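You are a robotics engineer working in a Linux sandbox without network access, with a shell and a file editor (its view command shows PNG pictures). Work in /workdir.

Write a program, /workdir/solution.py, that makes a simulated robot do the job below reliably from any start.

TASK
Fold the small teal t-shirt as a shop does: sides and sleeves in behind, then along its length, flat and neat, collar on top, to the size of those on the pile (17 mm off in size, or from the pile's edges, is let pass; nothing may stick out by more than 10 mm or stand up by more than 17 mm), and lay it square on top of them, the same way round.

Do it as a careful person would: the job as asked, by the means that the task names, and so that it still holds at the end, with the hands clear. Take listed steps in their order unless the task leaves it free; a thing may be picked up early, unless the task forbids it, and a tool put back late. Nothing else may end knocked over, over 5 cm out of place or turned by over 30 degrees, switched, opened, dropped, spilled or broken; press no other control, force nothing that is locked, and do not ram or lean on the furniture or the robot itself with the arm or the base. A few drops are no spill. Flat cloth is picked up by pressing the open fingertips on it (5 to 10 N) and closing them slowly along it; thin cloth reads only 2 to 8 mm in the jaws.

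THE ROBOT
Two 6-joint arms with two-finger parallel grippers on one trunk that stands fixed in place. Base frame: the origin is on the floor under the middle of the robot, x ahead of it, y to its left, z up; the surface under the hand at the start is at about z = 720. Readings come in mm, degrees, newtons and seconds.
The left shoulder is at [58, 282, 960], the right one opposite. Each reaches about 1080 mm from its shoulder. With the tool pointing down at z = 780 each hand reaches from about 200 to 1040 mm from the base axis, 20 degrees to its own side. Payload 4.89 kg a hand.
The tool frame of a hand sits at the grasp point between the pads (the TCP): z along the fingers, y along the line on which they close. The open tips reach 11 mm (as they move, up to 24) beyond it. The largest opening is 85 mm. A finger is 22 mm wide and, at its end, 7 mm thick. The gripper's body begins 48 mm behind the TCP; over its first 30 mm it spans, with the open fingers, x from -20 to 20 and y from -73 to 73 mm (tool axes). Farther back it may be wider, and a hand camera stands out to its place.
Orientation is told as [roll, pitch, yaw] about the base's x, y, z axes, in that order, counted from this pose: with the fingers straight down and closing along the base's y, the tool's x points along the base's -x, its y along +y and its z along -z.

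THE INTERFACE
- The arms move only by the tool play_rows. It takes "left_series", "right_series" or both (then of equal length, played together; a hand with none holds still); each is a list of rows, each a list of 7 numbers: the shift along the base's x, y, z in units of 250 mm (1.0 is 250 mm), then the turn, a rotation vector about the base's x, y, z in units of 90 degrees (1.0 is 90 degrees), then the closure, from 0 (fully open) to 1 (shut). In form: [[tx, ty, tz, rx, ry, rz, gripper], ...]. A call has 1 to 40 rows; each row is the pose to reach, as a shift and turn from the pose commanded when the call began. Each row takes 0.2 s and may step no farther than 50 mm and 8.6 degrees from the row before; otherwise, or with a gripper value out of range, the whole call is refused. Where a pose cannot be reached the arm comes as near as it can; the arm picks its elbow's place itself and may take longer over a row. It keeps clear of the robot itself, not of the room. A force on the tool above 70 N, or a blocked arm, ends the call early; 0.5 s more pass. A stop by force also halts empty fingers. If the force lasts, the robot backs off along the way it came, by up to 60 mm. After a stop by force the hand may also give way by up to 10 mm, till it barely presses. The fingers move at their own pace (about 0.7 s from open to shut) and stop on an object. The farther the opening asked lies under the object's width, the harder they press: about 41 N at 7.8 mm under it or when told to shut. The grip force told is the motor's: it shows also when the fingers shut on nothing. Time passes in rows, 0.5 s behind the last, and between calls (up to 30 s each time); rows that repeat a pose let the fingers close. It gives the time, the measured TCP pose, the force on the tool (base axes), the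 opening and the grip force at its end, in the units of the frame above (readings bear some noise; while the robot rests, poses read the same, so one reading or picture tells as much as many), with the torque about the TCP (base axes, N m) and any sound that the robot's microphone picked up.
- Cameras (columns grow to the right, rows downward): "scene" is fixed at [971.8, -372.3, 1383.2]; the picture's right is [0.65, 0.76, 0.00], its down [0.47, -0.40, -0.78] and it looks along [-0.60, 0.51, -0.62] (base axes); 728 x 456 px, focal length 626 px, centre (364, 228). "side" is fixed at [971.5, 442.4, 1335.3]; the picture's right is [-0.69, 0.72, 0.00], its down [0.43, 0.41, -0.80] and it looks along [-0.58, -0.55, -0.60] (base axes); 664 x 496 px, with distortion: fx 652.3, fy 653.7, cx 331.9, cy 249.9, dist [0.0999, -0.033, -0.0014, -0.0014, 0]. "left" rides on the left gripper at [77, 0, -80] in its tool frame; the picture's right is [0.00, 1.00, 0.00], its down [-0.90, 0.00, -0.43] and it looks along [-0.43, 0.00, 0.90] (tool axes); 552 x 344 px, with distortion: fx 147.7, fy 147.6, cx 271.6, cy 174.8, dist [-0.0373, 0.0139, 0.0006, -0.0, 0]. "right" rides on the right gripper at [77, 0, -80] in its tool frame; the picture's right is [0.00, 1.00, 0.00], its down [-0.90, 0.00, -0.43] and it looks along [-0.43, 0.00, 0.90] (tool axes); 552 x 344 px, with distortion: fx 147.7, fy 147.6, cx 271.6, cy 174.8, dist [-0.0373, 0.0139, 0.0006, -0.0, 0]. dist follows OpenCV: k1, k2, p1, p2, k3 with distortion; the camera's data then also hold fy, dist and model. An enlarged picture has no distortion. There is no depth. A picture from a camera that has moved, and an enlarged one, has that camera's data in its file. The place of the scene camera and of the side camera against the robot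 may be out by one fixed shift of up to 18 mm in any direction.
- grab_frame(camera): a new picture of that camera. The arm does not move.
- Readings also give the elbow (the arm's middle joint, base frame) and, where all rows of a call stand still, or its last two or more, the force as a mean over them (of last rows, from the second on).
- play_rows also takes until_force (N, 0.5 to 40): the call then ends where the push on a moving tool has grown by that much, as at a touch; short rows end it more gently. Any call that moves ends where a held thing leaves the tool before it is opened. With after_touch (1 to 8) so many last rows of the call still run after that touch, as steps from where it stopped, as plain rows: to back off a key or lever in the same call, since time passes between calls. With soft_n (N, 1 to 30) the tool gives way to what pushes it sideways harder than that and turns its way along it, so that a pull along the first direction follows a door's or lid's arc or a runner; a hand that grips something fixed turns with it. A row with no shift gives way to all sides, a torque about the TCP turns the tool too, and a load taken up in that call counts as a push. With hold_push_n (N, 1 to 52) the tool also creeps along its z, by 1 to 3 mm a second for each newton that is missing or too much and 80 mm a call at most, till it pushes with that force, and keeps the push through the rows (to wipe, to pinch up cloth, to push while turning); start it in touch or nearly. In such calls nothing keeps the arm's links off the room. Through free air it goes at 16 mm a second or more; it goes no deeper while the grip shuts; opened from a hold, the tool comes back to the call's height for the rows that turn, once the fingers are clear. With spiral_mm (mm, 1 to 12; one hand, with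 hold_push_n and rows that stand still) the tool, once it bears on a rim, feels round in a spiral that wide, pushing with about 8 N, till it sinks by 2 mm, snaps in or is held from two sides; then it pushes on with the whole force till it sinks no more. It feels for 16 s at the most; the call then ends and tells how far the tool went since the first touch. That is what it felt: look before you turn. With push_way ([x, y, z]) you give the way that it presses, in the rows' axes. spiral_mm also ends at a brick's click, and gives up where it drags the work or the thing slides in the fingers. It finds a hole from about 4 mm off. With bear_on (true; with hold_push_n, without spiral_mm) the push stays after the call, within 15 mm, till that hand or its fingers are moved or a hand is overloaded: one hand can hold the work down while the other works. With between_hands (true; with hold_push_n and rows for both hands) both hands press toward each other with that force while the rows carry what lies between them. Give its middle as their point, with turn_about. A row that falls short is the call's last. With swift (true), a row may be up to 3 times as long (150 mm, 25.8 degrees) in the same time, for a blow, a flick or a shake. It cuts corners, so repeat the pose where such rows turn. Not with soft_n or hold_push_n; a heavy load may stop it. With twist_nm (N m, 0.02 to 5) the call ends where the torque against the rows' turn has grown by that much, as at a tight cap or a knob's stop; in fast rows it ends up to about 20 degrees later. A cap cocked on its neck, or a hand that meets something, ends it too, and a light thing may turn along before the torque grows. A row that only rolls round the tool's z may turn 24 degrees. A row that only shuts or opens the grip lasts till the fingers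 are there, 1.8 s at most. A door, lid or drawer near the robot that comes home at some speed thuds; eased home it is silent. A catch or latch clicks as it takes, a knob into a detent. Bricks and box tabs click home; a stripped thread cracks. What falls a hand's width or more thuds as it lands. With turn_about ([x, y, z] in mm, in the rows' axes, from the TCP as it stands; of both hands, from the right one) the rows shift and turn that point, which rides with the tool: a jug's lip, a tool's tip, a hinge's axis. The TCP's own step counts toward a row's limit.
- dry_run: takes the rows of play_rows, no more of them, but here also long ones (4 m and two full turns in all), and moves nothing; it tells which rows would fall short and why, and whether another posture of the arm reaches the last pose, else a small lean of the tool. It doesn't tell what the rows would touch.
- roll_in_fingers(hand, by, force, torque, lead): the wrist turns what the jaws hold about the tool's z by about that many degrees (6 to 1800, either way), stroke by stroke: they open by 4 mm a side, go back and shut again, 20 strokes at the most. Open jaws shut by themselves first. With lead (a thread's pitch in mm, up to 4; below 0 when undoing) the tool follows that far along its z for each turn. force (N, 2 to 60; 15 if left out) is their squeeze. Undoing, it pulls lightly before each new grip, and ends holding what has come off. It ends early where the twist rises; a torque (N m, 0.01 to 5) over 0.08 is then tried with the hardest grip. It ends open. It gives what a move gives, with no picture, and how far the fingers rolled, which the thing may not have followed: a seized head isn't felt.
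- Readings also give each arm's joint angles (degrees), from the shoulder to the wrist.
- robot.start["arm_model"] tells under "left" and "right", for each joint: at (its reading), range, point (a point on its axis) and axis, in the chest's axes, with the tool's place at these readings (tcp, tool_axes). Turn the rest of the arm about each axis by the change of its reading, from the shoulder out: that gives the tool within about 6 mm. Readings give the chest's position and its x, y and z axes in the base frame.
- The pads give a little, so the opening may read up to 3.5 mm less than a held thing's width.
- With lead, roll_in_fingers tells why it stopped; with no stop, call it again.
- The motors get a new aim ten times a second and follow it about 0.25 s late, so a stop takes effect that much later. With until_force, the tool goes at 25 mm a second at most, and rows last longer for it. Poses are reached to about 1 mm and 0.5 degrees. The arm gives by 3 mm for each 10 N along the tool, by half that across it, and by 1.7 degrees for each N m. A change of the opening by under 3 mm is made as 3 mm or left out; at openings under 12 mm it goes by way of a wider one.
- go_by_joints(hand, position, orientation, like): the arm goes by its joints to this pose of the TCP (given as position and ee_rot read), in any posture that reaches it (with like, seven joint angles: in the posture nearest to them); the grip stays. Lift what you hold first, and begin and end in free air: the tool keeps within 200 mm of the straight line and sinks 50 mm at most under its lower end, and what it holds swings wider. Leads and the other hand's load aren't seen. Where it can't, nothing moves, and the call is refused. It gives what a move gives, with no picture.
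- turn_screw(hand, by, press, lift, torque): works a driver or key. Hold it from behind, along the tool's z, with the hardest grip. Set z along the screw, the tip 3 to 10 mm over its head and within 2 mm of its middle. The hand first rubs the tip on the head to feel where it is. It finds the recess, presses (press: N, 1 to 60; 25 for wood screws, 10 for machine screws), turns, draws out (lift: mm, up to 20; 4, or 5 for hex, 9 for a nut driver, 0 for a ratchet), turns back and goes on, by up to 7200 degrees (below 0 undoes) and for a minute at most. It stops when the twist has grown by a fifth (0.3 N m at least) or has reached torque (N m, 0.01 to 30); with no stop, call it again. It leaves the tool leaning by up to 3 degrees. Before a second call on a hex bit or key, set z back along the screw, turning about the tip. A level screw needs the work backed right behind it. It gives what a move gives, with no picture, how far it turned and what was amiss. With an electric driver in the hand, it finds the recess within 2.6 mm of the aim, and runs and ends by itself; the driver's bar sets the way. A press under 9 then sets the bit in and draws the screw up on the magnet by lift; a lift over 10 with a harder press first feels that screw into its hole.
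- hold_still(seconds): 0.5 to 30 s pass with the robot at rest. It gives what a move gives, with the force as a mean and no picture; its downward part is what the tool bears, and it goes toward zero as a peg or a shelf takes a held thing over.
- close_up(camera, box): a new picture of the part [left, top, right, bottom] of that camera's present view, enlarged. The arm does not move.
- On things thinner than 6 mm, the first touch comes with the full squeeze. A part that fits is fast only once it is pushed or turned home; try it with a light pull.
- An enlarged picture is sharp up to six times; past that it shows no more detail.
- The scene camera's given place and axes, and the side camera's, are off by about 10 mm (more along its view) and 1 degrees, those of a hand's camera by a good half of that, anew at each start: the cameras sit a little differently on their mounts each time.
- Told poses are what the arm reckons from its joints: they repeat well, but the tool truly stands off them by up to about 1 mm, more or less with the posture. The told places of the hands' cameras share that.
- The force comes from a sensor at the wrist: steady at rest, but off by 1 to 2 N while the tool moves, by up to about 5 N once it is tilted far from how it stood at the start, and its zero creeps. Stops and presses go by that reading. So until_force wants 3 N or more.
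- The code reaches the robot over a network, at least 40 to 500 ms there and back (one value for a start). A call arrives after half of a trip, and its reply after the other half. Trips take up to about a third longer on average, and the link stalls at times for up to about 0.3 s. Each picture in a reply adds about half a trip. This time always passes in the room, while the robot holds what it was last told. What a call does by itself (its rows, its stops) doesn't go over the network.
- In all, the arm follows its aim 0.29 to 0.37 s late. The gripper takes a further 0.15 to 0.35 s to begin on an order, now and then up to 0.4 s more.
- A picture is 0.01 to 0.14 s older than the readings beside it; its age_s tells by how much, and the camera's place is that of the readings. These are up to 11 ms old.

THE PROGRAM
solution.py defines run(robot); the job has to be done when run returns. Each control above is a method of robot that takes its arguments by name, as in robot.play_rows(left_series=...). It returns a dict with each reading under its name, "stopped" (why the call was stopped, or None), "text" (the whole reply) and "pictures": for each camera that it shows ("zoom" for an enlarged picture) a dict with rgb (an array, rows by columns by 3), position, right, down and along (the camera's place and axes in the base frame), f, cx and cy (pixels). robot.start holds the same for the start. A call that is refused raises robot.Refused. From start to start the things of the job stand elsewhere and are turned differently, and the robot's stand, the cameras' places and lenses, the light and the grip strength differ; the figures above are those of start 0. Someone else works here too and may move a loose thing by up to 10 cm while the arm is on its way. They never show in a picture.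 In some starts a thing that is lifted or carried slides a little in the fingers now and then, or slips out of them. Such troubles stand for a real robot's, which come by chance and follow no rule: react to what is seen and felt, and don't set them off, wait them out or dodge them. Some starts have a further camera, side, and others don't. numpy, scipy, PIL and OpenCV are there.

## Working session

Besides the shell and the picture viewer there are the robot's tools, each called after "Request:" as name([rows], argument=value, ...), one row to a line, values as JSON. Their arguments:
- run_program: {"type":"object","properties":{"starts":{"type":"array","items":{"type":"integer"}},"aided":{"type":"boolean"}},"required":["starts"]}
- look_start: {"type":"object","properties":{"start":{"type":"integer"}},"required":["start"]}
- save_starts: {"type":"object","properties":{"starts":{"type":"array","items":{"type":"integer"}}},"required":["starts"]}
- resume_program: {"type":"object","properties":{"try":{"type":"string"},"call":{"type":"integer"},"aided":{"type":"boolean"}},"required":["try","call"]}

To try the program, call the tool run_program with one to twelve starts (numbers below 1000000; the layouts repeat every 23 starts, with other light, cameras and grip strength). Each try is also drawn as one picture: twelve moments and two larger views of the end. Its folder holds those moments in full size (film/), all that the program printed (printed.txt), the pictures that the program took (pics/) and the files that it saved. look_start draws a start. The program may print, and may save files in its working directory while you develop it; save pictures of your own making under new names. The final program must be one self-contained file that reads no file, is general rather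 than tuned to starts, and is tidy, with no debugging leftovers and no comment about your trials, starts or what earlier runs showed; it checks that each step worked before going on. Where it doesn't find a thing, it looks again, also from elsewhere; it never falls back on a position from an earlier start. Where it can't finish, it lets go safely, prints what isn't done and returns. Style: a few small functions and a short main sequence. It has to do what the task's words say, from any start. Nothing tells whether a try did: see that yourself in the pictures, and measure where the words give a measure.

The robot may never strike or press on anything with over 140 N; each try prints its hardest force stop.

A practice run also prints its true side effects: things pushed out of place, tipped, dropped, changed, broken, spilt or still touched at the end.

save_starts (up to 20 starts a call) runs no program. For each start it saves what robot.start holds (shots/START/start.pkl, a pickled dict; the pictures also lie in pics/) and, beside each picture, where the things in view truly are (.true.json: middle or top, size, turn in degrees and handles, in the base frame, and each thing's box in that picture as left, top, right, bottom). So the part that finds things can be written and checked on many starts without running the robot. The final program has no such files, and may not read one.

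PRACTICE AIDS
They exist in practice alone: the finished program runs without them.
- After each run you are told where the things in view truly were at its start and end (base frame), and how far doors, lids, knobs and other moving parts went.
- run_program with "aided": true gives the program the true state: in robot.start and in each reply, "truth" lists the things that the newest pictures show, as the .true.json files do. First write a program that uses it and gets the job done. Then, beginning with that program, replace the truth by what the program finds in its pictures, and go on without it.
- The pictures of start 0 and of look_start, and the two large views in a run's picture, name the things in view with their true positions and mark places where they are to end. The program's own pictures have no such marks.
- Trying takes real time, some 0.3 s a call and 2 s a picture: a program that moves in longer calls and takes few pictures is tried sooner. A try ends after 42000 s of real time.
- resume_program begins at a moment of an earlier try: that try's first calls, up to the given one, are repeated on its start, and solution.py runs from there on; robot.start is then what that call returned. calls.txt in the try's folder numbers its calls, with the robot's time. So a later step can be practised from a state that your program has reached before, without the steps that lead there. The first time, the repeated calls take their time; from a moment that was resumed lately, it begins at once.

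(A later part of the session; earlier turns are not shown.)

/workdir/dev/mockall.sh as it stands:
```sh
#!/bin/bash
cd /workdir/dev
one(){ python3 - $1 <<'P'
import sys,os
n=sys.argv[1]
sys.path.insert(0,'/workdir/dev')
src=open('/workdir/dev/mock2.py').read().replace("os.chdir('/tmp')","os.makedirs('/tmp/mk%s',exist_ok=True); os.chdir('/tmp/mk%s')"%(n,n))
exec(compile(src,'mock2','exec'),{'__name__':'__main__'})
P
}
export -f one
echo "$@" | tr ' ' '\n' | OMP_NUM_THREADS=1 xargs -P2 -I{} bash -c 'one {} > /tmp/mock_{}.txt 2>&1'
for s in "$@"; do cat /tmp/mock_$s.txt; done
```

```bash
cd /workdir/dev; cp p_act.py p_act_033.py; cp p_base.py p_base_033.py; cp tail.py tail_033.py; ./mockall.sh 1 2 3 5 6 7 8 12 14 15 16 17 20 21 22 | cut -c1-230
```

```text
== 1 t 238 calls 141 origin [430. 134.] packet [229. 170.] ['hem_place (480, 0)', 'hang_and_lay 400', 'hang_and_lay 350', 'hang_and_lay 480', 'hold l -20 45 66 lack 0; r -10 45 -66 lack 0;', 'hold l -20 45 66 lack 0; r -10 45 -66 
   116 fold>fold_length>let_go {'chest left': (17, 3)}
   117 fold_length>look>view_from>approach {'chest left': (17, 0)}
== 2 t 242 calls 139 origin [430.  95.] packet [229. 170.] ['hem_place (470, 0)', 'hang_and_lay 400', 'hang_and_lay 350', 'hang_and_lay 470', 'hold l -14 45 66 lack 0; r -4 45 -66 lack 0;', 'hold l -14 45 66 lack 0; r -4 45 -66 la
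   114 fold>fold_length>let_go {'chest left': (17, 1)}
   115 fold_length>look>view_from>approach {'chest left': (18, 0)}
== 3 t 242 calls 135 origin [430.  94.] packet [229. 170.] ['hem_place (450, 0)', 'hang_and_lay 400', 'hang_and_lay 350', 'hang_and_lay 450', 'hold l -14 45 66 lack 0; r -4 45 -66 lack 0;', 'hold l -14 45 66 lack 0; r -4 45 -66 la
== 5 t 242 calls 134 origin [430. 134.] packet [229. 170.] ['hem_place (430, -30)', 'hang_and_lay 400', 'hang_and_lay 350', 'hang_and_lay 430', 'hold l -8 45 66 lack 0; r 5 45 -66 lack 0;', 'hold l -8 45 66 lack 0; r 5 45 -66 lack
   110 fold>fold_length>let_go {'chest left': (18, 1)}
   111 fold_length>look>view_from>approach {'chest left': (18, 0)}
== 6 t 244 calls 135 origin [430. 134.] packet [230. 170.] ['hem_place (430, -20)', 'hang_and_lay 400', 'hang_and_lay 350', 'hang_and_lay 430', 'hold l -11 45 66 lack 0; r -1 45 -66 lack 0;', 'hold l -11 45 66 lack 0; r -1 45 -66 
   39 hang_and_lay {'pile right 6': (2, 16)}
   119 stack>stack {'wall right 1': (18, 13)}
   129 pat>pat {'wall right 1': (16, 10)}
   130 pat>pat>approach {'wall right 1': (16, 0)}
== 7 t 246 calls 134 origin [430. 134.] packet [232. 170.] ['hem_place (410, -10)', 'hang_and_lay 400', 'hang_and_lay 350', 'hang_and_lay 410', 'hold l -14 45 66 lack 0; r 5 45 -66 lack 0;', 'hold l -14 45 66 lack 0; r 5 45 -66 la
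== 8 t 248 calls 135 origin [430. 123.] packet [229. 170.] ['hem_place (430, -10)', 'hang_and_lay 400', 'hang_and_lay 350', 'hang_and_lay 430', 'hold l -26 45 66 lack 0; r -16 45 -66 lack 0;', 'hold l -26 45 66 lack 0; r -16 45 -6
   109 turn_over {'chest left': (18, 16)}
   110 fold>fold_length>let_go {'chest left': (13, 3)}
   111 fold_length>look>view_from>approach {'chest left': (16, 0)}
   119 stack>stack {'wall right 1': (15, 15)}
   125 pat>pat {'wall right 1': (13, 27)}
   126 pat>pat>approach {'wall right 1': (16, 0)}
   128 pat>pat>approach {'wall right 1': (15, 3)}
   129 pat>pat {'wall right 1': (13, 15)}
   130 pat>pat>approach {'wall right 1': (13, 0)}
== 12 t 244 calls 135 origin [430. 122.] packet [229. 170.] ['hem_place (430, -40)', 'hang_and_lay 400', 'hang_and_lay 350', 'hang_and_lay 430', 'hold l -17 45 66 lack 0; r -7 45 -66 lack 0;', 'hold l -17 45 66 lack 0; r -7 45 -66
== 14 t 244 calls 139 origin [430. 113.] packet [229. 170.] ['hem_place (470, -10)', 'hang_and_lay 400', 'hang_and_lay 350', 'hang_and_lay 470', 'hold l -20 45 66 lack 0; r -10 45 -66 lack 0;', 'hold l -20 45 66 lack 0; r -10 45 -
   114 fold>fold_length>let_go {'chest left': (17, 1)}
   115 fold_length>look>view_from>approach {'chest left': (17, 0)}
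== 15 t 268 calls 142 origin [430. 134.] packet [231. 170.] ['hem_place (420, 0)', 'hang_and_lay 400', 'hang_and_lay 350', 'hang_and_lay 420', 'hold l -15 45 66 lack 0; r -5 45 -66 lack 59;', 'hold l -15 45 66 lack 0; r -5 45 -66 
   21 open_up>take_heap>pinch>approach {'arms43': (13, 20)}
   24 hang_and_lay {'arms43': (16, 4)}
   39 hang_and_lay {'pile right 6': (12, 17)}
   116 bring_in_reach>slid>slide_pile {'wall right 1': (17, 2)}
   117 bring_in_reach>slid>slide_pile {'wall right 1': (14, 3)}
   118 bring_in_reach>slid>slide_pile {'wall right 1': (15, 0)}
   126 stack>stack {'wall right 1': (14, 20)}
   132 pat>pat {'wall right 1': (13, 12)}
   135 pat>pat>approach {'wall right 1': (12, 4)}
   136 pat>pat {'wall right 1': (10, 20)}
   137 pat>pat>approach {'wall right 1': (17, 0)}
== 16 t 243 calls 135 origin [430. 134.] packet [229. 170.] ['hem_place (430, -20)', 'hang_and_lay 400', 'hang_and_lay 350', 'hang_and_lay 430', 'hold l -26 45 66 lack 0; r -16 45 -66 lack 0;', 'hold l -26 45 66 lack 0; r -16 45 -
   110 fold>fold_length>let_go {'chest left': (18, 1)}
   111 fold_length>look>view_from>approach {'chest left': (18, 0)}
== 17 t 237 calls 141 origin [430. 134.] packet [229. 170.] ['hem_place (410, 0)', 'hang_and_lay 400', 'hang_and_lay 350', 'hang_and_lay 410', 'hold l -11 45 66 lack 0; r 5 45 -66 lack 0;', 'hold l -11 45 66 lack 0; r 5 45 -66 lac
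   115 turn_over {'chest right': (17, 14)}
   116 fold>fold_length>let_go {'chest right': (17, 0)}
   117 fold_length>look>view_from>approach {'chest right': (17, 0)}
== 20 t 246 calls 135 origin [430. 134.] packet [231. 170.] ['hem_place (390, 0)', 'hang_and_lay 400', 'hang_and_lay 350', 'hang_and_lay 390', 'hold l -5 45 66 lack 0; r 5 45 -66 lack 0;', 'hold l -5 45 66 lack 0; r 5 45 -66 lack 
== 21 t 236 calls 140 origin [430. 134.] packet [229. 170.] ['hem_place (480, 0)', 'hang_and_lay 400', 'hang_and_lay 350', 'hang_and_lay 480', 'hold l -8 45 66 lack 0; r 5 45 -66 lack 0;', 'hold l -8 45 66 lack 0; r 5 45 -66 lack 
   115 fold>fold_length>let_go {'chest left': (17, 3)}
   116 fold_length>look>view_from>approach {'chest left': (17, 0)}
== 22 t 242 calls 135 origin [430.  98.] packet [229. 170.] ['hem_place (430, -10)', 'hang_and_lay 400', 'hang_and_lay 350', 'hang_and_lay 430', 'hold l -17 45 66 lack 0; r -7 45 -66 lack 0;', 'hold l -17 45 66 lack 0; r -7 45 -66
```

Request:
run_program(starts=[1114,1137,1160,1122,1145,1105,1107,1109,1110,1115,1123,1126], aided=true)

```text
start 1114: the program ran to its end; ended at 365 s after 159 calls; force stops 0; side effects: none; picture: runs/033_start1114/film.png
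truly, at the start (base frame, mm): small teal t-shirt middle [652.0, -416.0, 746.0], its own corners (two of the hem, then the upper outer ends) [[662.0, -432.0, 721.0], [669.0, -366.0, 721.0], [673.0, -324.0, 725.0], [661.0, -515.0, 721.0]], the middle of its top edge [720.0, -324.0, 721.0], 24% lying open; folded t-shirt middle [419.0, -681.0, 772.0], turned -126.0 degrees; raised panel middle [799.0, 14.0, 729.0], turned -135.0 degrees; folded t-shirt middle [423.0, -678.0, 751.0], turned -125.0 degrees; folded t-shirt middle [425.0, -686.0, 730.0], turned -128.0 degrees; raised panel middle [864.0, -51.0, 729.0], turned -135.0 degrees; walnut peg middle [901.0, -159.0, 737.0], turned -135.0 degrees
truly, at the end (base frame, mm): small teal t-shirt middle [423.0, -675.0, 793.0], its own corners (two of the hem, then the upper outer ends) [[559.0, -664.0, 780.0], [486.0, -770.0, 787.0], [482.0, -672.0, 794.0], [408.0, -745.0, 798.0]], the middle of its top edge [524.0, -725.0, 784.0], 28% lying open; folded t-shirt middle [419.0, -681.0, 772.0], turned -126.0 degrees; folded t-shirt middle [423.0, -678.0, 751.0], turned -125.0 degrees; walnut peg middle [933.0, -127.0, 737.0], turned -135.0 degrees; walnut peg middle [901.0, -159.0, 737.0], turned -135.0 degrees; folded t-shirt middle [425.0, -686.0, 730.0], turned -128.0 degrees; walnut peg middle [1001.0, -130.0, 737.0], turned -135.0 degrees; walnut peg middle [969.0, -162.0, 737.0], turned -135.0 degrees; raised panel middle [864.0, -51.0, 729.0], turned -135.0 degrees; peg holder middle [951.0, -145.0, 729.0], turned -135.0 degrees; walnut peg middle [936.0, -195.0, 737.0], turned -135.0 degrees; raised panel middle [799.0, 14.0, 729.0], turned -135.0 degrees

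start 1137: the program ran to its end; ended at 366 s after 159 calls; force stops 0; side effects: none; picture: runs/033_start1137/film.png
truly, at the start (base frame, mm): small teal t-shirt middle [652.0, -416.0, 746.0], its own corners (two of the hem, then the upper outer ends) [[662.0, -432.0, 721.0], [669.0, -366.0, 721.0], [673.0, -324.0, 725.0], [661.0, -515.0, 721.0]], the middle of its top edge [720.0, -324.0, 721.0], 24% lying open; folded t-shirt middle [419.0, -681.0, 772.0], turned -126.0 degrees; folded t-shirt middle [423.0, -678.0, 751.0], turned -125.0 degrees; raised panel middle [799.0, 14.0, 729.0], turned -135.0 degrees; folded t-shirt middle [425.0, -686.0, 730.0], turned -128.0 degrees; raised panel middle [864.0, -51.0, 729.0], turned -135.0 degrees
truly, at the end (base frame, mm): small teal t-shirt middle [432.0, -672.0, 792.0], its own corners (two of the hem, then the upper outer ends) [[557.0, -630.0, 743.0], [457.0, -726.0, 785.0], [482.0, -807.0, 736.0], [444.0, -713.0, 814.0]], the middle of its top edge [496.0, -707.0, 784.0], 29% lying open; folded t-shirt middle [419.0, -681.0, 772.0], turned -126.0 degrees; folded t-shirt middle [423.0, -678.0, 751.0], turned -125.0 degrees; walnut peg middle [933.0, -127.0, 737.0], turned -135.0 degrees; walnut peg middle [901.0, -159.0, 737.0], turned -135.0 degrees; walnut peg middle [1001.0, -130.0, 737.0], turned -135.0 degrees; walnut peg middle [969.0, -162.0, 737.0], turned -135.0 degrees; folded t-shirt middle [425.0, -686.0, 730.0], turned -128.0 degrees; peg holder middle [951.0, -145.0, 729.0], turned -135.0 degrees; walnut peg middle [936.0, -195.0, 737.0], turned -135.0 degrees; raised panel middle [864.0, -51.0, 729.0], turned -135.0 degrees; raised panel middle [799.0, 14.0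, 729.0], turned -135.0 degrees

start 1160: the program ran to its end; ended at 192 s after 78 calls; force stops 0; side effects: none; picture: runs/033_start1160/film.png
truly, at the start (base frame, mm): small teal t-shirt middle [652.0, -416.0, 746.0], its own corners (two of the hem, then the upper outer ends) [[662.0, -432.0, 721.0], [669.0, -366.0, 721.0], [673.0, -324.0, 725.0], [661.0, -515.0, 721.0]], the middle of its top edge [720.0, -324.0, 721.0], 24% lying open; folded t-shirt middle [419.0, -681.0, 772.0], turned -126.0 degrees; folded t-shirt middle [423.0, -678.0, 751.0], turned -125.0 degrees; folded t-shirt middle [425.0, -686.0, 730.0], turned -128.0 degrees; raised panel middle [799.0, 14.0, 729.0], turned -135.0 degrees; raised panel middle [864.0, -51.0, 729.0], turned -135.0 degrees; walnut peg middle [901.0, -159.0, 737.0], turned -135.0 degrees
truly, at the end (base frame, mm): small teal t-shirt middle [634.0, -382.0, 724.0], its own corners (two of the hem, then the upper outer ends) [[903.0, -387.0, 722.0], [664.0, -518.0, 722.0], [476.0, -407.0, 728.0], [666.0, -138.0, 734.0]], the middle of its top edge [473.0, -290.0, 722.0], 84% lying open; folded t-shirt middle [419.0, -681.0, 772.0], turned -126.0 degrees; folded t-shirt middle [423.0, -678.0, 751.0], turned -125.0 degrees; walnut peg middle [966.0, -94.0, 737.0], turned -135.0 degrees; walnut peg middle [933.0, -127.0, 737.0], turned -135.0 degrees; walnut peg middle [901.0, -159.0, 737.0], turned -135.0 degrees; walnut peg middle [1001.0, -130.0, 737.0], turned -135.0 degrees; walnut peg middle [969.0, -162.0, 737.0], turned -135.0 degrees; folded t-shirt middle [425.0, -686.0, 730.0], turned -128.0 degrees; peg holder middle [951.0, -145.0, 729.0], turned -135.0 degrees; walnut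 peg middle [936.0, -195.0, 737.0], turned -135.0 degrees; raised panel middle [864.0, -51.0, 729.0], turned -135.0 degrees; raised panel middle [799.0, 14.0, 729.0], turned -135.0 degrees

start 1122: the program ran to its end; ended at 358 s after 162 calls; force stops 0; side effects: none; picture: runs/033_start1122/film.png
truly, at the start (base frame, mm): small teal t-shirt middle [471.0, -440.0, 746.0], its own corners (two of the hem, then the upper outer ends) [[472.0, -459.0, 721.0], [510.0, -404.0, 721.0], [533.0, -369.0, 725.0], [432.0, -531.0, 721.0]], the middle of its top edge [575.0, -391.0, 721.0], 24% lying open; folded t-shirt middle [316.0, -627.0, 772.0], turned -134.0 degrees; folded t-shirt middle [318.0, -627.0, 751.0], turned -133.0 degrees; folded t-shirt middle [316.0, -635.0, 730.0], turned -135.0 degrees; raised panel middle [658.0, 14.0, 729.0], turned -135.0 degrees; raised panel middle [723.0, -51.0, 729.0], turned -135.0 degrees; walnut peg middle [759.0, -160.0, 737.0], turned -135.0 degrees; walnut peg middle [792.0, -127.0, 737.0], turned -135.0 degrees; walnut peg middle [825.0, -94.0, 737.0], turned -135.0 degrees; walnut peg middle [795.0, -195.0, 737.0], turned -135.0 degrees; peg holder middle [810.0, -145.0, 729.0], turned -135.0 degrees; walnut peg middle [827.0, -162.0, 737.0], turned -135.0 degrees
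truly, at the end (base frame, mm): small teal t-shirt middle [295.0, -581.0, 795.0], its own corners (two of the hem, then the upper outer ends) [[386.0, -622.0, 784.0], [335.0, -657.0, 784.0], [329.0, -630.0, 798.0], [284.0, -657.0, 803.0]], the middle of its top edge [374.0, -653.0, 784.0], 25% lying open; folded t-shirt middle [308.0, -588.0, 772.0], turned -135.0 degrees; folded t-shirt middle [309.0, -589.0, 751.0], turned -133.0 degrees; walnut peg middle [825.0, -94.0, 737.0], turned -135.0 degrees; walnut peg middle [792.0, -127.0, 737.0], turned -135.0 degrees; walnut peg middle [860.0, -130.0, 737.0], turned -135.0 degrees; folded t-shirt middle [307.0, -597.0, 730.0], turned -136.0 degrees; walnut peg middle [827.0, -162.0, 737.0], turned -135.0 degrees; walnut peg middle [759.0, -160.0, 737.0], turned -135.0 degrees; peg holder middle [810.0, -145.0, 729.0], turned -135.0 degrees; walnut peg middle [795.0, -195.0, 737.0], turned -135.0 degrees; raised panel middle [723.0, -51.0, 729.0], turned -135.0 degrees; raised panel middle [658.0, 14.0, 729.0], turned -135.0 degrees

start 1145: the program ran to its end; ended at 352 s after 158 calls; force stops 0; side effects: none; picture: runs/033_start1145/film.png
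truly, at the start (base frame, mm): small teal t-shirt middle [471.0, -440.0, 746.0], its own corners (two of the hem, then the upper outer ends) [[472.0, -459.0, 721.0], [510.0, -404.0, 721.0], [533.0, -369.0, 725.0], [432.0, -531.0, 721.0]], the middle of its top edge [575.0, -391.0, 721.0], 24% lying open; raised panel middle [658.0, 14.0, 729.0], turned -135.0 degrees; folded t-shirt middle [316.0, -627.0, 772.0], turned -134.0 degrees; raised panel middle [723.0, -51.0, 729.0], turned -135.0 degrees; folded t-shirt middle [318.0, -627.0, 751.0], turned -133.0 degrees; walnut peg middle [759.0, -160.0, 737.0], turned -135.0 degrees; folded t-shirt middle [316.0, -635.0, 730.0], turned -135.0 degrees; walnut peg middle [792.0, -127.0, 737.0], turned -135.0 degrees; walnut peg middle [825.0, -94.0, 737.0], turned -135.0 degrees; walnut peg middle [795.0, -195.0, 737.0], turned -135.0 degrees; peg holder middle [810.0, -145.0, 729.0], turned -135.0 degrees; walnut peg middle [827.0, -162.0, 737.0], turned -135.0 degrees; walnut peg middle [860.0, -130.0, 737.0], turned -135.0 degrees
truly, at the end (base frame, mm): small teal t-shirt middle [302.0, -586.0, 794.0], its own corners (two of the hem, then the upper outer ends) [[389.0, -618.0, 786.0], [329.0, -679.0, 784.0], [314.0, -663.0, 798.0], [373.0, -593.0, 796.0]], the middle of its top edge [373.0, -668.0, 784.0], 27% lying open; folded t-shirt middle [307.0, -589.0, 772.0], turned -134.0 degrees; folded t-shirt middle [309.0, -589.0, 751.0], turned -133.0 degrees; walnut peg middle [825.0, -94.0, 737.0], turned -135.0 degrees; walnut peg middle [792.0, -127.0, 737.0], turned -135.0 degrees; walnut peg middle [860.0, -130.0, 737.0], turned -135.0 degrees; folded t-shirt middle [307.0, -597.0, 730.0], turned -135.0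 degrees; walnut peg middle [827.0, -162.0, 737.0], turned -135.0 degrees; walnut peg middle [759.0, -160.0, 737.0], turned -135.0 degrees; peg holder middle [810.0, -145.0, 729.0], turned -135.0 degrees; walnut peg middle [795.0, -195.0, 737.0], turned -135.0 degrees; raised panel middle [723.0, -51.0, 729.0], turned -135.0 degrees

start 1105: the program ran to its end; ended at 335 s after 139 calls; force stops 0; side effects: none; picture: runs/033_start1105/film.png
truly, at the start (base frame, mm): small teal t-shirt middle [669.0, -50.0, 746.0], its own corners (two of the hem, then the upper outer ends) [[687.0, -54.0, 721.0], [645.0, -2.0, 721.0], [618.0, 31.0, 725.0], [744.0, -113.0, 721.0]], the middle of its top edge [652.0, 64.0, 721.0], 24% lying open; folded t-shirt middle [555.0, -304.0, 772.0], turned -93.0 degrees; walnut peg middle [650.0, 374.0, 737.0], turned -90.0 degrees; walnut peg middle [700.0, 374.0, 737.0], turned -90.0 degrees; folded t-shirt middle [553.0, -306.0, 751.0], turned -92.0 degrees; walnut peg middle [650.0, 420.0, 737.0], turned -90.0 degrees; walnut peg middle [700.0, 420.0, 737.0], turned -90.0 degrees; peg holder middle [675.0, 420.0, 729.0], turned -90.0 degrees; folded t-shirt middle [559.0, -314.0, 730.0], turned -95.0 degrees; walnut peg middle [650.0, 466.0, 737.0], turned -90.0 degrees; walnut peg middle [700.0, 466.0, 737.0], turned -90.0 degrees; raised panel middle [547.0, 425.0, 729.0], turned -90.0 degrees; raised panel middle [455.0, 425.0, 729.0], turned -90.0 degrees
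truly, at the end (base frame, mm): small teal t-shirt middle [546.0, -299.0, 794.0], its own corners (two of the hem, then the upper outer ends) [[642.0, -265.0, 787.0], [617.0, -325.0, 789.0], [617.0, -318.0, 791.0], [598.0, -360.0, 802.0]], the middle of its top edge [665.0, -294.0, 784.0], 27% lying open; folded t-shirt middle [555.0, -304.0, 772.0], turned -93.0 degrees; folded t-shirt middle [553.0, -306.0, 751.0], turned -92.0 degrees; walnut peg middle [650.0, 466.0, 737.0], turned -90.0 degrees; walnut peg middle [650.0, 420.0, 737.0], turned -90.0 degrees; walnut peg middle [700.0, 466.0, 737.0], turned -90.0 degrees; walnut peg middle [700.0, 420.0, 737.0], turned -90.0 degrees; walnut peg middle [650.0, 374.0, 737.0], turned -90.0 degrees; folded t-shirt middle [559.0, -314.0, 730.0], turned -95.0 degrees; peg holder middle [675.0, 420.0, 729.0], turned -90.0 degrees; walnut peg middle [700.0, 374.0, 737.0], turned -90.0 degrees; raised panel middle [547.0, 425.0, 729.0], turned -90.0 degrees; raised panel middle [455.0, 425.0, 729.0], turned -90.0 degrees

start 1107: the program ran to its end; ended at 297 s after 141 calls; force stops 0; side effects: none; picture: runs/033_start1107/film.png
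truly, at the start (base frame, mm): small teal t-shirt middle [656.0, 61.0, 746.0], its own corners (two of the hem, then the upper outer ends) [[673.0, 55.0, 721.0], [638.0, 112.0, 721.0], [616.0, 147.0, 725.0], [723.0, -11.0, 721.0]], the middle of its top edge [653.0, 176.0, 721.0], 24% lying open; folded t-shirt middle [639.0, -298.0, 772.0], turned -94.0 degrees; folded t-shirt middle [638.0, -300.0, 751.0], turned -93.0 degrees; walnut peg middle [700.0, 424.0, 737.0], turned -90.0 degrees; walnut peg middle [750.0, 424.0, 737.0], turned -90.0 degrees; folded t-shirt middle [643.0, -308.0, 730.0], turned -96.0 degrees; walnut peg middle [700.0, 470.0, 737.0], turned -90.0 degrees; walnut peg middle [750.0, 470.0, 737.0], turned -90.0 degrees; peg holder middle [725.0, 470.0, 729.0], turned -90.0 degrees; walnut peg middle [700.0, 516.0, 737.0], turned -90.0 degrees; raised panel middle [597.0, 475.0, 729.0], turned -90.0 degrees; walnut peg middle [750.0, 516.0, 737.0], turned -90.0 degrees; raised panel middle [505.0, 475.0, 729.0], turned -90.0 degrees
truly, at the end (base frame, mm): small teal t-shirt middle [627.0, -304.0, 794.0], its own corners (two of the hem, then the upper outer ends) [[733.0, -289.0, 787.0], [718.0, -325.0, 791.0], [688.0, -353.0, 796.0], [657.0, -369.0, 801.0]], the middle of its top edge [741.0, -296.0, 785.0], 26% lying open; folded t-shirt middle [639.0, -298.0, 772.0], turned -94.0 degrees; folded t-shirt middle [638.0, -300.0, 751.0], turned -93.0 degrees; walnut peg middle [700.0, 470.0, 737.0], turned -90.0 degrees; walnut peg middle [700.0, 516.0, 737.0], turned -90.0 degrees; walnut peg middle [700.0, 424.0, 737.0], turned -90.0 degrees; walnut peg middle [750.0, 470.0, 737.0], turned -90.0 degrees; walnut peg middle [750.0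, 516.0, 737.0], turned -90.0 degrees; folded t-shirt middle [643.0, -308.0, 730.0], turned -96.0 degrees; walnut peg middle [750.0, 424.0, 737.0], turned -90.0 degrees; peg holder middle [725.0, 470.0, 729.0], turned -90.0 degrees; raised panel middle [597.0, 475.0, 729.0], turned -90.0 degrees; raised panel middle [505.0, 475.0, 729.0], turned -90.0 degrees

start 1109: the program ran to its end; ended at 299 s after 142 calls; force stops 0; side effects: none; picture: runs/033_start1109/film.png
truly, at the start (base frame, mm): small teal t-shirt middle [641.0, 24.0, 746.0], its own corners (two of the hem, then the upper outer ends) [[658.0, 16.0, 721.0], [629.0, 77.0, 721.0], [611.0, 114.0, 725.0], [700.0, -55.0, 721.0]], the middle of its top edge [651.0, 139.0, 721.0], 24% lying open; folded t-shirt middle [769.0, -194.0, 772.0], turned -107.0 degrees; folded t-shirt middle [766.0, -197.0, 751.0], turned -106.0 degrees; folded t-shirt middle [770.0, -202.0, 730.0], turned -108.0 degrees; walnut peg middle [700.0, 474.0, 737.0], turned -90.0 degrees; raised panel middle [505.0, 525.0, 729.0], turned -90.0 degrees; raised panel middle [597.0, 525.0, 729.0], turned -90.0 degrees
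truly, at the end (base frame, mm): small teal t-shirt middle [757.0, -196.0, 795.0], its own corners (two of the hem, then the upper outer ends) [[858.0, -209.0, 788.0], [830.0, -255.0, 788.0], [810.0, -236.0, 793.0], [779.0, -262.0, 803.0]], the middle of its top edge [869.0, -228.0, 784.0], 27% lying open; folded t-shirt middle [770.0, -196.0, 772.0], turned -107.0 degrees; walnut peg middle [700.0, 566.0, 737.0], turned -90.0 degrees; folded t-shirt middle [767.0, -199.0, 751.0], turned -106.0 degrees; walnut peg middle [700.0, 520.0, 737.0], turned -90.0 degrees; walnut peg middle [750.0, 566.0, 737.0], turned -90.0 degrees; walnut peg middle [750.0, 520.0, 737.0], turned -90.0 degrees; walnut peg middle [700.0, 474.0, 737.0], turned -90.0 degrees; peg holder middle [725.0, 520.0, 729.0], turned -90.0 degrees; walnut peg middle [750.0, 474.0, 737.0], turned -90.0 degrees; folded t-shirt middle [771.0, -204.0, 730.0], turned -108.0 degrees; raised panel middle [597.0, 525.0, 729.0], turned -90.0 degrees

start 1110: the program ran to its end; ended at 296 s after 139 calls; force stops 0; side effects: none; picture: runs/033_start1110/film.png
truly, at the start (base frame, mm): small teal t-shirt middle [717.0, 109.0, 746.0], its own corners (two of the hem, then the upper outer ends) [[735.0, 104.0, 721.0], [698.0, 159.0, 721.0], [675.0, 194.0, 725.0], [787.0, 39.0, 721.0]], the middle of its top edge [711.0, 224.0, 721.0], 24% lying open; walnut peg middle [700.0, 524.0, 737.0], turned -90.0 degrees; raised panel middle [597.0, 575.0, 729.0], turned -90.0 degrees; walnut peg middle [700.0, 570.0, 737.0], turned -90.0 degrees; raised panel middle [505.0, 575.0, 729.0], turned -90.0 degrees; walnut peg middle [750.0, 524.0, 737.0], turned -90.0 degrees; walnut peg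 middle [700.0, 616.0, 737.0], turned -90.0 degrees; folded t-shirt middle [756.0, -104.0, 772.0], turned -94.0 degrees; walnut peg middle [750.0, 570.0, 737.0], turned -90.0 degrees; peg holder middle [725.0, 570.0, 729.0], turned -90.0 degrees; folded t-shirt middle [755.0, -106.0, 751.0], turned -93.0 degrees; walnut peg middle [750.0, 616.0, 737.0], turned -90.0 degrees; folded t-shirt middle [760.0, -114.0, 730.0], turned -95.0 degrees
truly, at the end (base frame, mm): small teal t-shirt middle [746.0, -110.0, 794.0], its own corners (two of the hem, then the upper outer ends) [[856.0, -91.0, 793.0], [833.0, -149.0, 790.0], [808.0, -109.0, 787.0], [776.0, -185.0, 802.0]], the middle of its top edge [861.0, -101.0, 792.0], 26% lying open; folded t-shirt middle [756.0, -104.0, 772.0], turned -94.0 degrees; walnut peg middle [700.0, 616.0, 737.0], turned -90.0 degrees; folded t-shirt middle [755.0, -106.0, 751.0], turned -93.0 degrees; walnut peg middle [700.0, 570.0, 737.0], turned -90.0 degrees; walnut peg middle [750.0, 616.0, 737.0], turned -90.0 degrees; walnut peg middle [750.0, 570.0, 737.0], turned -90.0 degrees; walnut peg middle [700.0, 524.0, 737.0], turned -90.0 degrees; peg holder middle [725.0, 570.0, 729.0], turned -90.0 degrees; walnut peg middle [750.0, 524.0, 737.0], turned -90.0 degrees; folded t-shirt middle [760.0, -114.0, 730.0], turned -95.0 degrees; raised panel middle [597.0, 575.0, 729.0], turned -90.0 degrees; raised panel middle [505.0, 575.0, 729.0], turned -90.0 degrees

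start 1115: the program ran to its end; ended at 306 s after 146 calls; force stops 0; side effects: none; picture: runs/033_start1115/film.png
truly, at the start (base frame, mm): small teal t-shirt middle [598.0, -149.0, 746.0], its own corners (two of the hem, then the upper outer ends) [[612.0, -162.0, 721.0], [604.0, -95.0, 721.0], [599.0, -54.0, 725.0], [628.0, -243.0, 721.0]], the middle of its top edge [645.0, -43.0, 721.0], 24% lying open; folded t-shirt middle [663.0, -503.0, 772.0], turned -95.0 degrees; folded t-shirt middle [662.0, -506.0, 751.0], turned -94.0 degrees; walnut peg middle [600.0, 224.0, 737.0], turned -90.0 degrees; walnut peg middle [650.0, 224.0, 737.0], turned -90.0 degrees; folded t-shirt middle [667.0, -514.0, 730.0], turned -97.0 degrees; walnut peg middle [600.0, 270.0, 737.0], turned -90.0 degrees; walnut peg middle [650.0, 270.0, 737.0], turned -90.0 degrees; peg holder middle [625.0, 270.0, 729.0], turned -90.0 degrees; raised panel middle [497.0, 275.0, 729.0], turned -90.0 degrees; walnut peg middle [600.0, 316.0, 737.0], turned -90.0 degrees; walnut peg middle [650.0, 316.0, 737.0], turned -90.0 degrees; raised panel middle [405.0, 275.0, 729.0], turned -90.0 degrees
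truly, at the end (base frame, mm): small teal t-shirt middle [633.0, -470.0, 794.0], its own corners (two of the hem, then the upper outer ends) [[714.0, -416.0, 789.0], [705.0, -480.0, 788.0], [691.0, -454.0, 788.0], [691.0, -501.0, 795.0]], the middle of its top edge [746.0, -501.0, 784.0], 28% lying open; folded t-shirt middle [642.0, -469.0, 772.0], turned -95.0 degrees; folded t-shirt middle [640.0, -472.0, 751.0], turned -94.0 degrees; walnut peg middle [600.0, 316.0, 737.0], turned -90.0 degrees; walnut peg middle [600.0, 270.0, 737.0], turned -90.0 degrees; walnut peg middle [650.0, 316.0, 737.0], turned -90.0 degrees; walnut peg middle [650.0, 270.0, 737.0], turned -90.0 degrees; folded t-shirt middle [646.0, -480.0, 730.0], turned -97.0 degrees; walnut peg middle [600.0, 224.0, 737.0], turned -90.0 degrees; peg holder middle [625.0, 270.0, 729.0], turned -90.0 degrees; walnut peg middle [650.0, 224.0, 737.0], turned -90.0 degrees; raised panel middle [497.0, 275.0, 729.0], turned -90.0 degrees; raised panel middle [405.0, 275.0, 729.0], turned -90.0 degrees

start 1123: the program ran to its end; ended at 321 s after 149 calls; force stops 0; side effects: none; picture: runs/033_start1123/film.png
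truly, at the start (base frame, mm): small teal t-shirt middle [643.0, -96.0, 746.0], its own corners (two of the hem, then the upper outer ends) [[660.0, -102.0, 721.0], [625.0, -45.0, 721.0], [603.0, -10.0, 725.0], [710.0, -168.0, 721.0]], the middle of its top edge [640.0, 19.0, 721.0], 24% lying open; folded t-shirt middle [757.0, -414.0, 772.0], turned -93.0 degrees; walnut peg middle [700.0, 324.0, 737.0], turned -90.0 degrees; folded t-shirt middle [756.0, -416.0, 751.0], turned -92.0 degrees; raised panel middle [597.0, 375.0, 729.0], turned -90.0 degrees; raised panel middle [505.0, 375.0, 729.0], turned -90.0 degrees; walnut peg middle [700.0, 370.0, 737.0], turned -90.0 degrees; walnut peg middle [750.0, 324.0, 737.0], turned -90.0 degrees; folded t-shirt middle [762.0, -424.0, 730.0], turned -95.0 degrees; walnut peg middle [700.0, 416.0, 737.0], turned -90.0 degrees; peg holder middle [725.0, 370.0, 729.0], turned -90.0 degrees; walnut peg middle [750.0, 370.0, 737.0], turned -90.0 degrees; walnut peg middle [750.0, 416.0, 737.0], turned -90.0 degrees
truly, at the end (base frame, mm): small teal t-shirt middle [732.0, -383.0, 792.0], its own corners (two of the hem, then the upper outer ends) [[852.0, -285.0, 777.0], [815.0, -443.0, 790.0], [773.0, -355.0, 788.0], [799.0, -389.0, 793.0]], the middle of its top edge [835.0, -408.0, 784.0], 30% lying open; folded t-shirt middle [732.0, -384.0, 772.0], turned -94.0 degrees; folded t-shirt middle [731.0, -386.0, 751.0], turned -93.0 degrees; walnut peg middle [700.0, 370.0, 737.0], turned -90.0 degrees; walnut peg middle [700.0, 416.0, 737.0], turned -90.0 degrees; walnut peg middle [700.0, 324.0, 737.0], turned -90.0 degrees; walnut peg middle [750.0, 370.0, 737.0], turned -90.0 degrees; walnut peg middle [750.0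, 416.0, 737.0], turned -90.0 degrees; folded t-shirt middle [736.0, -394.0, 730.0], turned -95.0 degrees; walnut peg middle [750.0, 324.0, 737.0], turned -90.0 degrees; peg holder middle [725.0, 370.0, 729.0], turned -90.0 degrees; raised panel middle [597.0, 375.0, 729.0], turned -90.0 degrees; raised panel middle [505.0, 375.0, 729.0], turned -90.0 degrees

start 1126: the program ran to its end; ended at 291 s after 139 calls; force stops 0; side effects: none; picture: runs/033_start1126/film.png
truly, at the start (base frame, mm): small teal t-shirt middle [692.0, -17.0, 746.0], its own corners (two of the hem, then the upper outer ends) [[708.0, -27.0, 721.0], [686.0, 36.0, 721.0], [673.0, 76.0, 725.0], [741.0, -103.0, 721.0]], the middle of its top edge [716.0, 95.0, 721.0], 24% lying open; folded t-shirt middle [683.0, -360.0, 772.0], turned -77.0 degrees; folded t-shirt middle [683.0, -356.0, 751.0], turned -76.0 degrees; folded t-shirt middle [691.0, -359.0, 730.0], turned -79.0 degrees; walnut peg middle [750.0, 374.0, 737.0], turned -90.0 degrees; raised panel middle [647.0, 425.0, 729.0], turned -90.0 degrees; raised panel middle [555.0, 425.0, 729.0], turned -90.0 degrees; walnut peg middle [800.0, 374.0, 737.0], turned -90.0 degrees; walnut peg middle [750.0, 420.0, 737.0], turned -90.0 degrees; peg holder middle [775.0, 420.0, 729.0], turned -90.0 degrees; walnut peg middle [800.0, 420.0, 737.0], turned -90.0 degrees; walnut peg middle [750.0, 466.0, 737.0], turned -90.0 degrees; walnut peg middle [800.0, 466.0, 737.0], turned -90.0 degrees
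truly, at the end (base frame, mm): small teal t-shirt middle [673.0, -367.0, 793.0], its own corners (two of the hem, then the upper outer ends) [[756.0, -263.0, 787.0], [761.0, -384.0, 786.0], [732.0, -371.0, 788.0], [726.0, -415.0, 798.0]], the middle of its top edge [790.0, -338.0, 784.0], 30% lying open; folded t-shirt middle [683.0, -360.0, 772.0], turned -77.0 degrees; folded t-shirt middle [683.0, -356.0, 751.0], turned -76.0 degrees; walnut peg middle [750.0, 420.0, 737.0], turned -90.0 degrees; walnut peg middle [750.0, 466.0, 737.0], turned -90.0 degrees; walnut peg middle [750.0, 374.0, 737.0], turned -90.0 degrees; walnut peg middle [800.0, 420.0, 737.0], turned -90.0 degrees; walnut peg middle [800.0, 466.0, 737.0], turned -90.0 degrees; walnut peg middle [800.0, 374.0, 737.0], turned -90.0 degrees; folded t-shirt middle [691.0, -359.0, 730.0], turned -79.0 degrees; peg holder middle [775.0, 420.0, 729.0], turned -90.0 degrees; raised panel middle [647.0, 425.0, 729.0], turned -90.0 degrees; raised panel middle [555.0, 425.0, 729.0], turned -90.0 degrees
```

```bash
cd /workdir/dev; cat end.py; python3 end.py 033; grep -h PRINT ../runs/033_*/log.txt
```

```text
import sys
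from fin import *
exec(open('p_act.py').read())
def last_pile(L):
    m=re.findall(r'= look_at_pile Box\(centre=\((.*?)\), axis=\((.*?)\), length=\((.*?)\), width=\((.*?)\)\)',L)[-1]
    return Box(*[np.array(eval(x)) for x in m])
if __name__=='__main__':
  run=sys.argv[1]; S=sys.argv[2:] or sorted([d.split('start')[1] for d in glob.glob(f'../runs/{run}_start*')],key=int); ims=[]
  for s in S:
    d=f'../runs/{run}_start{s}'; a,P=pics(d); L=open(d+'/log.txt').read(); m=packet_of(L)
    fn=[p for p in P if 'check_result' in p[1]][-1:]
    if not fn: print(s,'no end',re.findall('PRINT.*',L)); continue
    h=m[-1]; pile=last_pile(L); b=framed(a,pile.centre,pile.axis); p=fn[0]
    pts=shirt_points(b,dict(load(p[2]),hand=p[3]),h+12,centre=(0,0),half=(170,150),res=1.0)
    x=np.percentile(pts[:,0],(.03,99.97)); y=np.percentile(pts[:,1],(.03,99.97))
    pr=profile(pts,np.zeros(2),AHEAD,[-85,-40,0,40,75])
    sh=[pts[abs(pts[:,1]-c)<3][:,0].max() for c in(72,-72)]
    out='s%-3s size %3.0f x %3.0f | near %3.0f far %3.0f left %3.0f right %3.0f | L %s R %s shoulders %3.0f %3.0f'%(s,np.ptp(x),np.ptp(y),-x[0]-114.5,x[1]-114.5,y[1]-94.5,-y[0]-94.5,(pr[:,1]-94.5).round().astype(int),(-pr[:,0]-94.5).round().astype(int),*sh)
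    t=re.findall(r'^      T (\[\[.*?\]\]) neck (\[.*?\]) open \S+ top (\S+)',L,re.M)
    if t:
        Q=np.array(eval(t[-1][0])+[eval(t[-1][1])],float); F=lambda q:'(%d %d)'%((q[:2]-pile.centre)@pile.axis,(q[:2]-pile.centre)@perp(pile.axis))
        out+=' hem '+F(Q[0])+F(Q[1])+' neck '+F(Q[4])+' top %d'%(float(t[-1][2])-782)
    print(out)
    im=tile(b,p[2],p[3],(0,0),(150,125),0.8,h+12,f's{s}',0); cv2.rectangle(im,(156-118,187-143),(156+118,187+143),(255,255,255),1); ims.append(im)
  mont(ims,6,'v.png',(312,375))
s1105 size 236 x 183 | near   2 far   6 left   8 right -14 | L [-2 -2  0  6  8] R [-20 -18 -16 -14 -14] shoulders 109 108 hem (89 44)(65 -16) neck (112 15) top 31
s1107 size 226 x 179 | near  -4 far   0 left  -6 right  -4 | L [-14 -12 -10 -10  -6] R [-10  -8  -8  -4  -4] shoulders 105 100 hem (97 16)(84 -20) neck (106 9) top 31
s1109 size 228 x 183 | near   0 far  -2 left  -6 right   0 | L [ -8 -10 -10 -10  -6] R [-14  -8  -2   2   2] shoulders 105 101 hem (92 11)(77 -40) neck (107 -3) top 32
s1110 size 225 x 184 | near  -2 far  -2 left  -4 right  -0 | L [-16 -14 -12  -8  -4] R [-10  -8  -6   0   2] shoulders 105 101 hem (104 18)(83 -40) neck (109 9) top 29
s1114 size 227 x 197 | near -12 far  10 left  16 right  -8 | L [ 0  6 10 14 14] R [-12  -8  -8  -8  -8] shoulders 115 119 hem (108 97)(109 -31) neck (114 27) top 29
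s1115 size 235 x 200 | near   0 far   6 left   4 right   6 | L [-12  -4   0   6 -12] R [-10 -10  -2   2   6] shoulders 108 115 hem (70 59)(67 -4) neck (109 -22) top 34
s1122 size 218 x 181 | near   2 far -12 left  -6 right  -2 | L [-14 -10 -12  -6  -4] R [-12  -8  -6  -2  -4] shoulders  92  91 hem (84 32)(72 -27) neck (97 2) top 34
s1123 size 233 x 218 | near  -0 far   4 left  14 right  14 | L [-10   0  10  14  16] R [-10  -2   4  14  16] shoulders 111 110 hem (120 107)(91 -52) neck (109 -16) top 32
s1126 size 237 x 198 | near   4 far   5 left   9 right   0 | L [-6  0  6  8  8] R [-2  0  0  2  0] shoulders 109 107 hem (96 77)(72 -40) neck (111 -2) top 28
s1137 size 252 x 221 | near   2 far  20 left  20 right  12 | L [ 2 10 16 20 20] R [-56 -26 -12  -8  14] shoulders  95 102 hem (85 122)(59 -14) neck (80 24) top 40
s1145 size 221 x 190 | near  -8 far  -0 left  -2 right   2 | L [-4 -4  0 -2 -4] R [-6 -4  2  4  2] shoulders 101 104 hem (82 35)(80 -49) neck (104 -11) top 29
1160 no end ['PRINT Beginning anew: the shirt does not lie flat', 'PRINT Beginning anew: the left hand does not reach the cloth', 'PRINT Not done: the left hand does not reach the cloth']
PRINT Not done: the shirt lies on the pile, but is off the pile's size or edges
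PRINT Not done: the shirt lies on the pile, but is off the pile's size or edges
PRINT Beginning anew: the shirt does not lie flat
PRINT Beginning anew: the left hand does not reach the cloth
PRINT Not done: the left hand does not reach the cloth
```

View /workdir/dev/v.png

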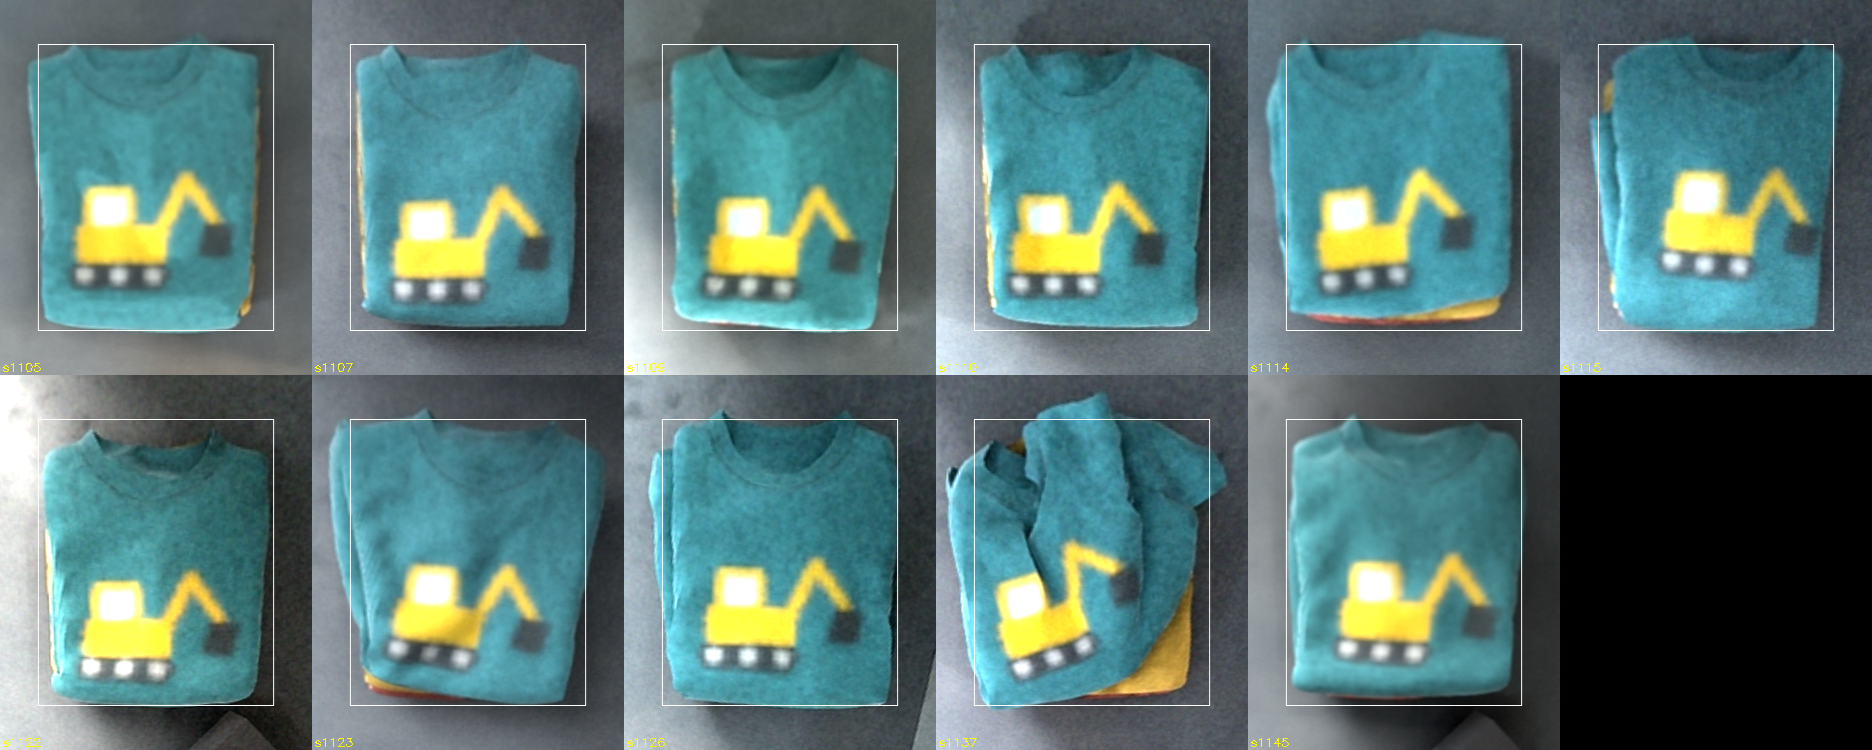

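```bash
cd /workdir/dev; cat seq2.py; cat fin.py; for s in 1123 1115 1126; do echo == $s; grep -E "^   = (bounds|strip|hold|body|packet|lies)" ../runs/033_start$s/log.txt | cut -c1-200; done
```

```text
from lk import *
run=sys.argv[1]; ims=[]
for s in sys.argv[2:]:
    d=f'../runs/{run}_start{s}'; a,P=pics(d); L=open(d+'/log.txt').read(); lane=eval(re.findall(r'hem_place (\(.*\))',L)[-1])[1]
    S=[p for p in P if 'fold_side' in p[1]]; S=[p for i,p in enumerate(S) if i==0 or p[0]-S[i-1][0]>2]
    for p in S[:4]: ims.append(tile(a,p[2],p[3],(225,lane),(265,235),2.0,8,f's{s} #{p[0]}',50))
mont(ims,8,'v.png',(235,265))
import sys
from lk import *
def packet_of(L):
    m=re.findall(r'= packet Box\(centre=array\((.*?)\), axis=array\((.*?)\), length=(.*?), width=(.*?)\) Box\(centre=array\((.*?)\), axis=array\((.*?)\), length=(.*?), width=(.*?)\) (.*)',L)
    return [np.array(eval(x)) for x in m[-1]] if m else None
def framed(a,cc,aa):
    b=Arms.__new__(Arms); b.origin=a.origin+a.turn.apply([*cc,0]); b.turn=a.turn*Rotation.from_euler('z',heading(aa),degrees=True); b.mount=a.mount; return b
if __name__=='__main__':
    run=sys.argv[1]; S=sys.argv[2:] or sorted([d.split('start')[1] for d in glob.glob(f'../runs/{run}_start*')],key=int)
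    ims=[]
    for s in S:
        d=f'../runs/{run}_start{s}'; a,P=pics(d); L=open(d+'/log.txt').read(); m=packet_of(L)
        if not m: continue
        c,ax,ln,w,pc,pax,pl,pw,h=m
        pk=[p for p in P if 'fold_length' in p[1]][-1:]; fn=[p for p in P if 'check_result' in p[1]][-1:]
        if not fn: continue
        for p,cc,aa,z in((pk[0],c,ax,14),(fn[0],pc,pax,h+10)):
            im=tile(framed(a,cc,aa),p[2],p[3],(0,0),(150,125),1.0,z,f's{s}',0); cv2.rectangle(im,(125-94,150-114),(125+94,150+114),(255,255,255),1); ims.append(im)
    mont(ims,6,'v.png',(250,300))
== 1123
   = lies_flat True
   = lies_smooth True
   = body Box(centre=array([272.  , -10.59]), axis=array([-1.   , -0.012]), length=np.float64(443.0), width=np.float64(316.0)) left 80.6
   = bounds [82, 81, 79, 76, 77, 82]
   = body Box(centre=array([272.  , -10.59]), axis=array([-1.   , -0.012]), length=np.float64(443.0), width=np.float64(316.0)) right 81.1
   = bounds [85, 81, 79, 78, 75, 70]
   = strip Box(centre=array([274.05 ,  -7.476]), axis=array([-1.   , -0.009]), length=np.float64(438.02655819612744), width=np.float64(166.01145111912473))
   = hold l -29 45 78 lack 40; r 2 45 -66 lack 0;
   = packet Box(centre=array([165.81757284,  -8.47004274]), axis=array([0.99995783, 0.00918329]), length=np.float64(217.55199537348713), width=np.float64(166.01145111912473)) Box(centre=array([ 298.51
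   = hold l -29 45 78 lack 0; r 5 45 -66 lack 0;
== 1115
   = lies_flat True
   = lies_smooth True
   = body Box(centre=array([276.284, -14.392]), axis=array([-0.999, -0.034]), length=np.float64(435.52567296770496), width=np.float64(310.3874004632372)) left 79.8
   = bounds [87, 81, 78, 79, 76, 72]
   = body Box(centre=array([276.284, -14.392]), axis=array([-0.999, -0.034]), length=np.float64(435.52567296770496), width=np.float64(310.3874004632372)) right 78.6
   = bounds [76, 79, 78, 79, 78, 75]
   = strip Box(centre=array([273.797, -11.997]), axis=array([-1.   ,  0.016]), length=np.float64(436.97826127870565), width=np.float64(168.07349005613372))
   = hold l -29 45 78 lack 46; r 5 45 -66 lack 0;
   = packet Box(centre=array([166.71799244, -10.31068767]), axis=array([ 0.99987604, -0.01574474]), length=np.float64(218.793504203718), width=np.float64(168.07349005613372)) Box(centre=array([ 305.76
   = hold l -29 45 78 lack 6; r 5 45 -66 lack 0;
== 1126
   = lies_flat True
   = lies_smooth True
   = body Box(centre=array([226.756, -26.59 ]), axis=array([-1.   , -0.027]), length=np.float64(442.83652433959327), width=np.float64(312.1364434895203)) left 80.8
   = bounds [84, 79, 74, 73, 71, 69]
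   = body Box(centre=array([226.756, -26.59 ]), axis=array([-1.   , -0.027]), length=np.float64(442.83652433959327), width=np.float64(312.1364434895203)) right 82.2
   = bounds [80, 79, 80, 83, 90, 87]
   = strip Box(centre=array([226.055, -29.498]), axis=array([-0.999,  0.036]), length=np.float64(439.16234543898724), width=np.float64(168.2542828385246))
   = hold l -17 45 66 lack 0; r -4 45 -66 lack 0;
   = packet Box(centre=array([116.50313887, -25.5001157 ]), axis=array([ 0.99933467, -0.03647207]), length=np.float64(220.86321908281903), width=np.float64(168.2542828385246)) Box(centre=array([ 198.1
   = hold l -17 45 66 lack 0; r -4 45 -66 lack 0;
```

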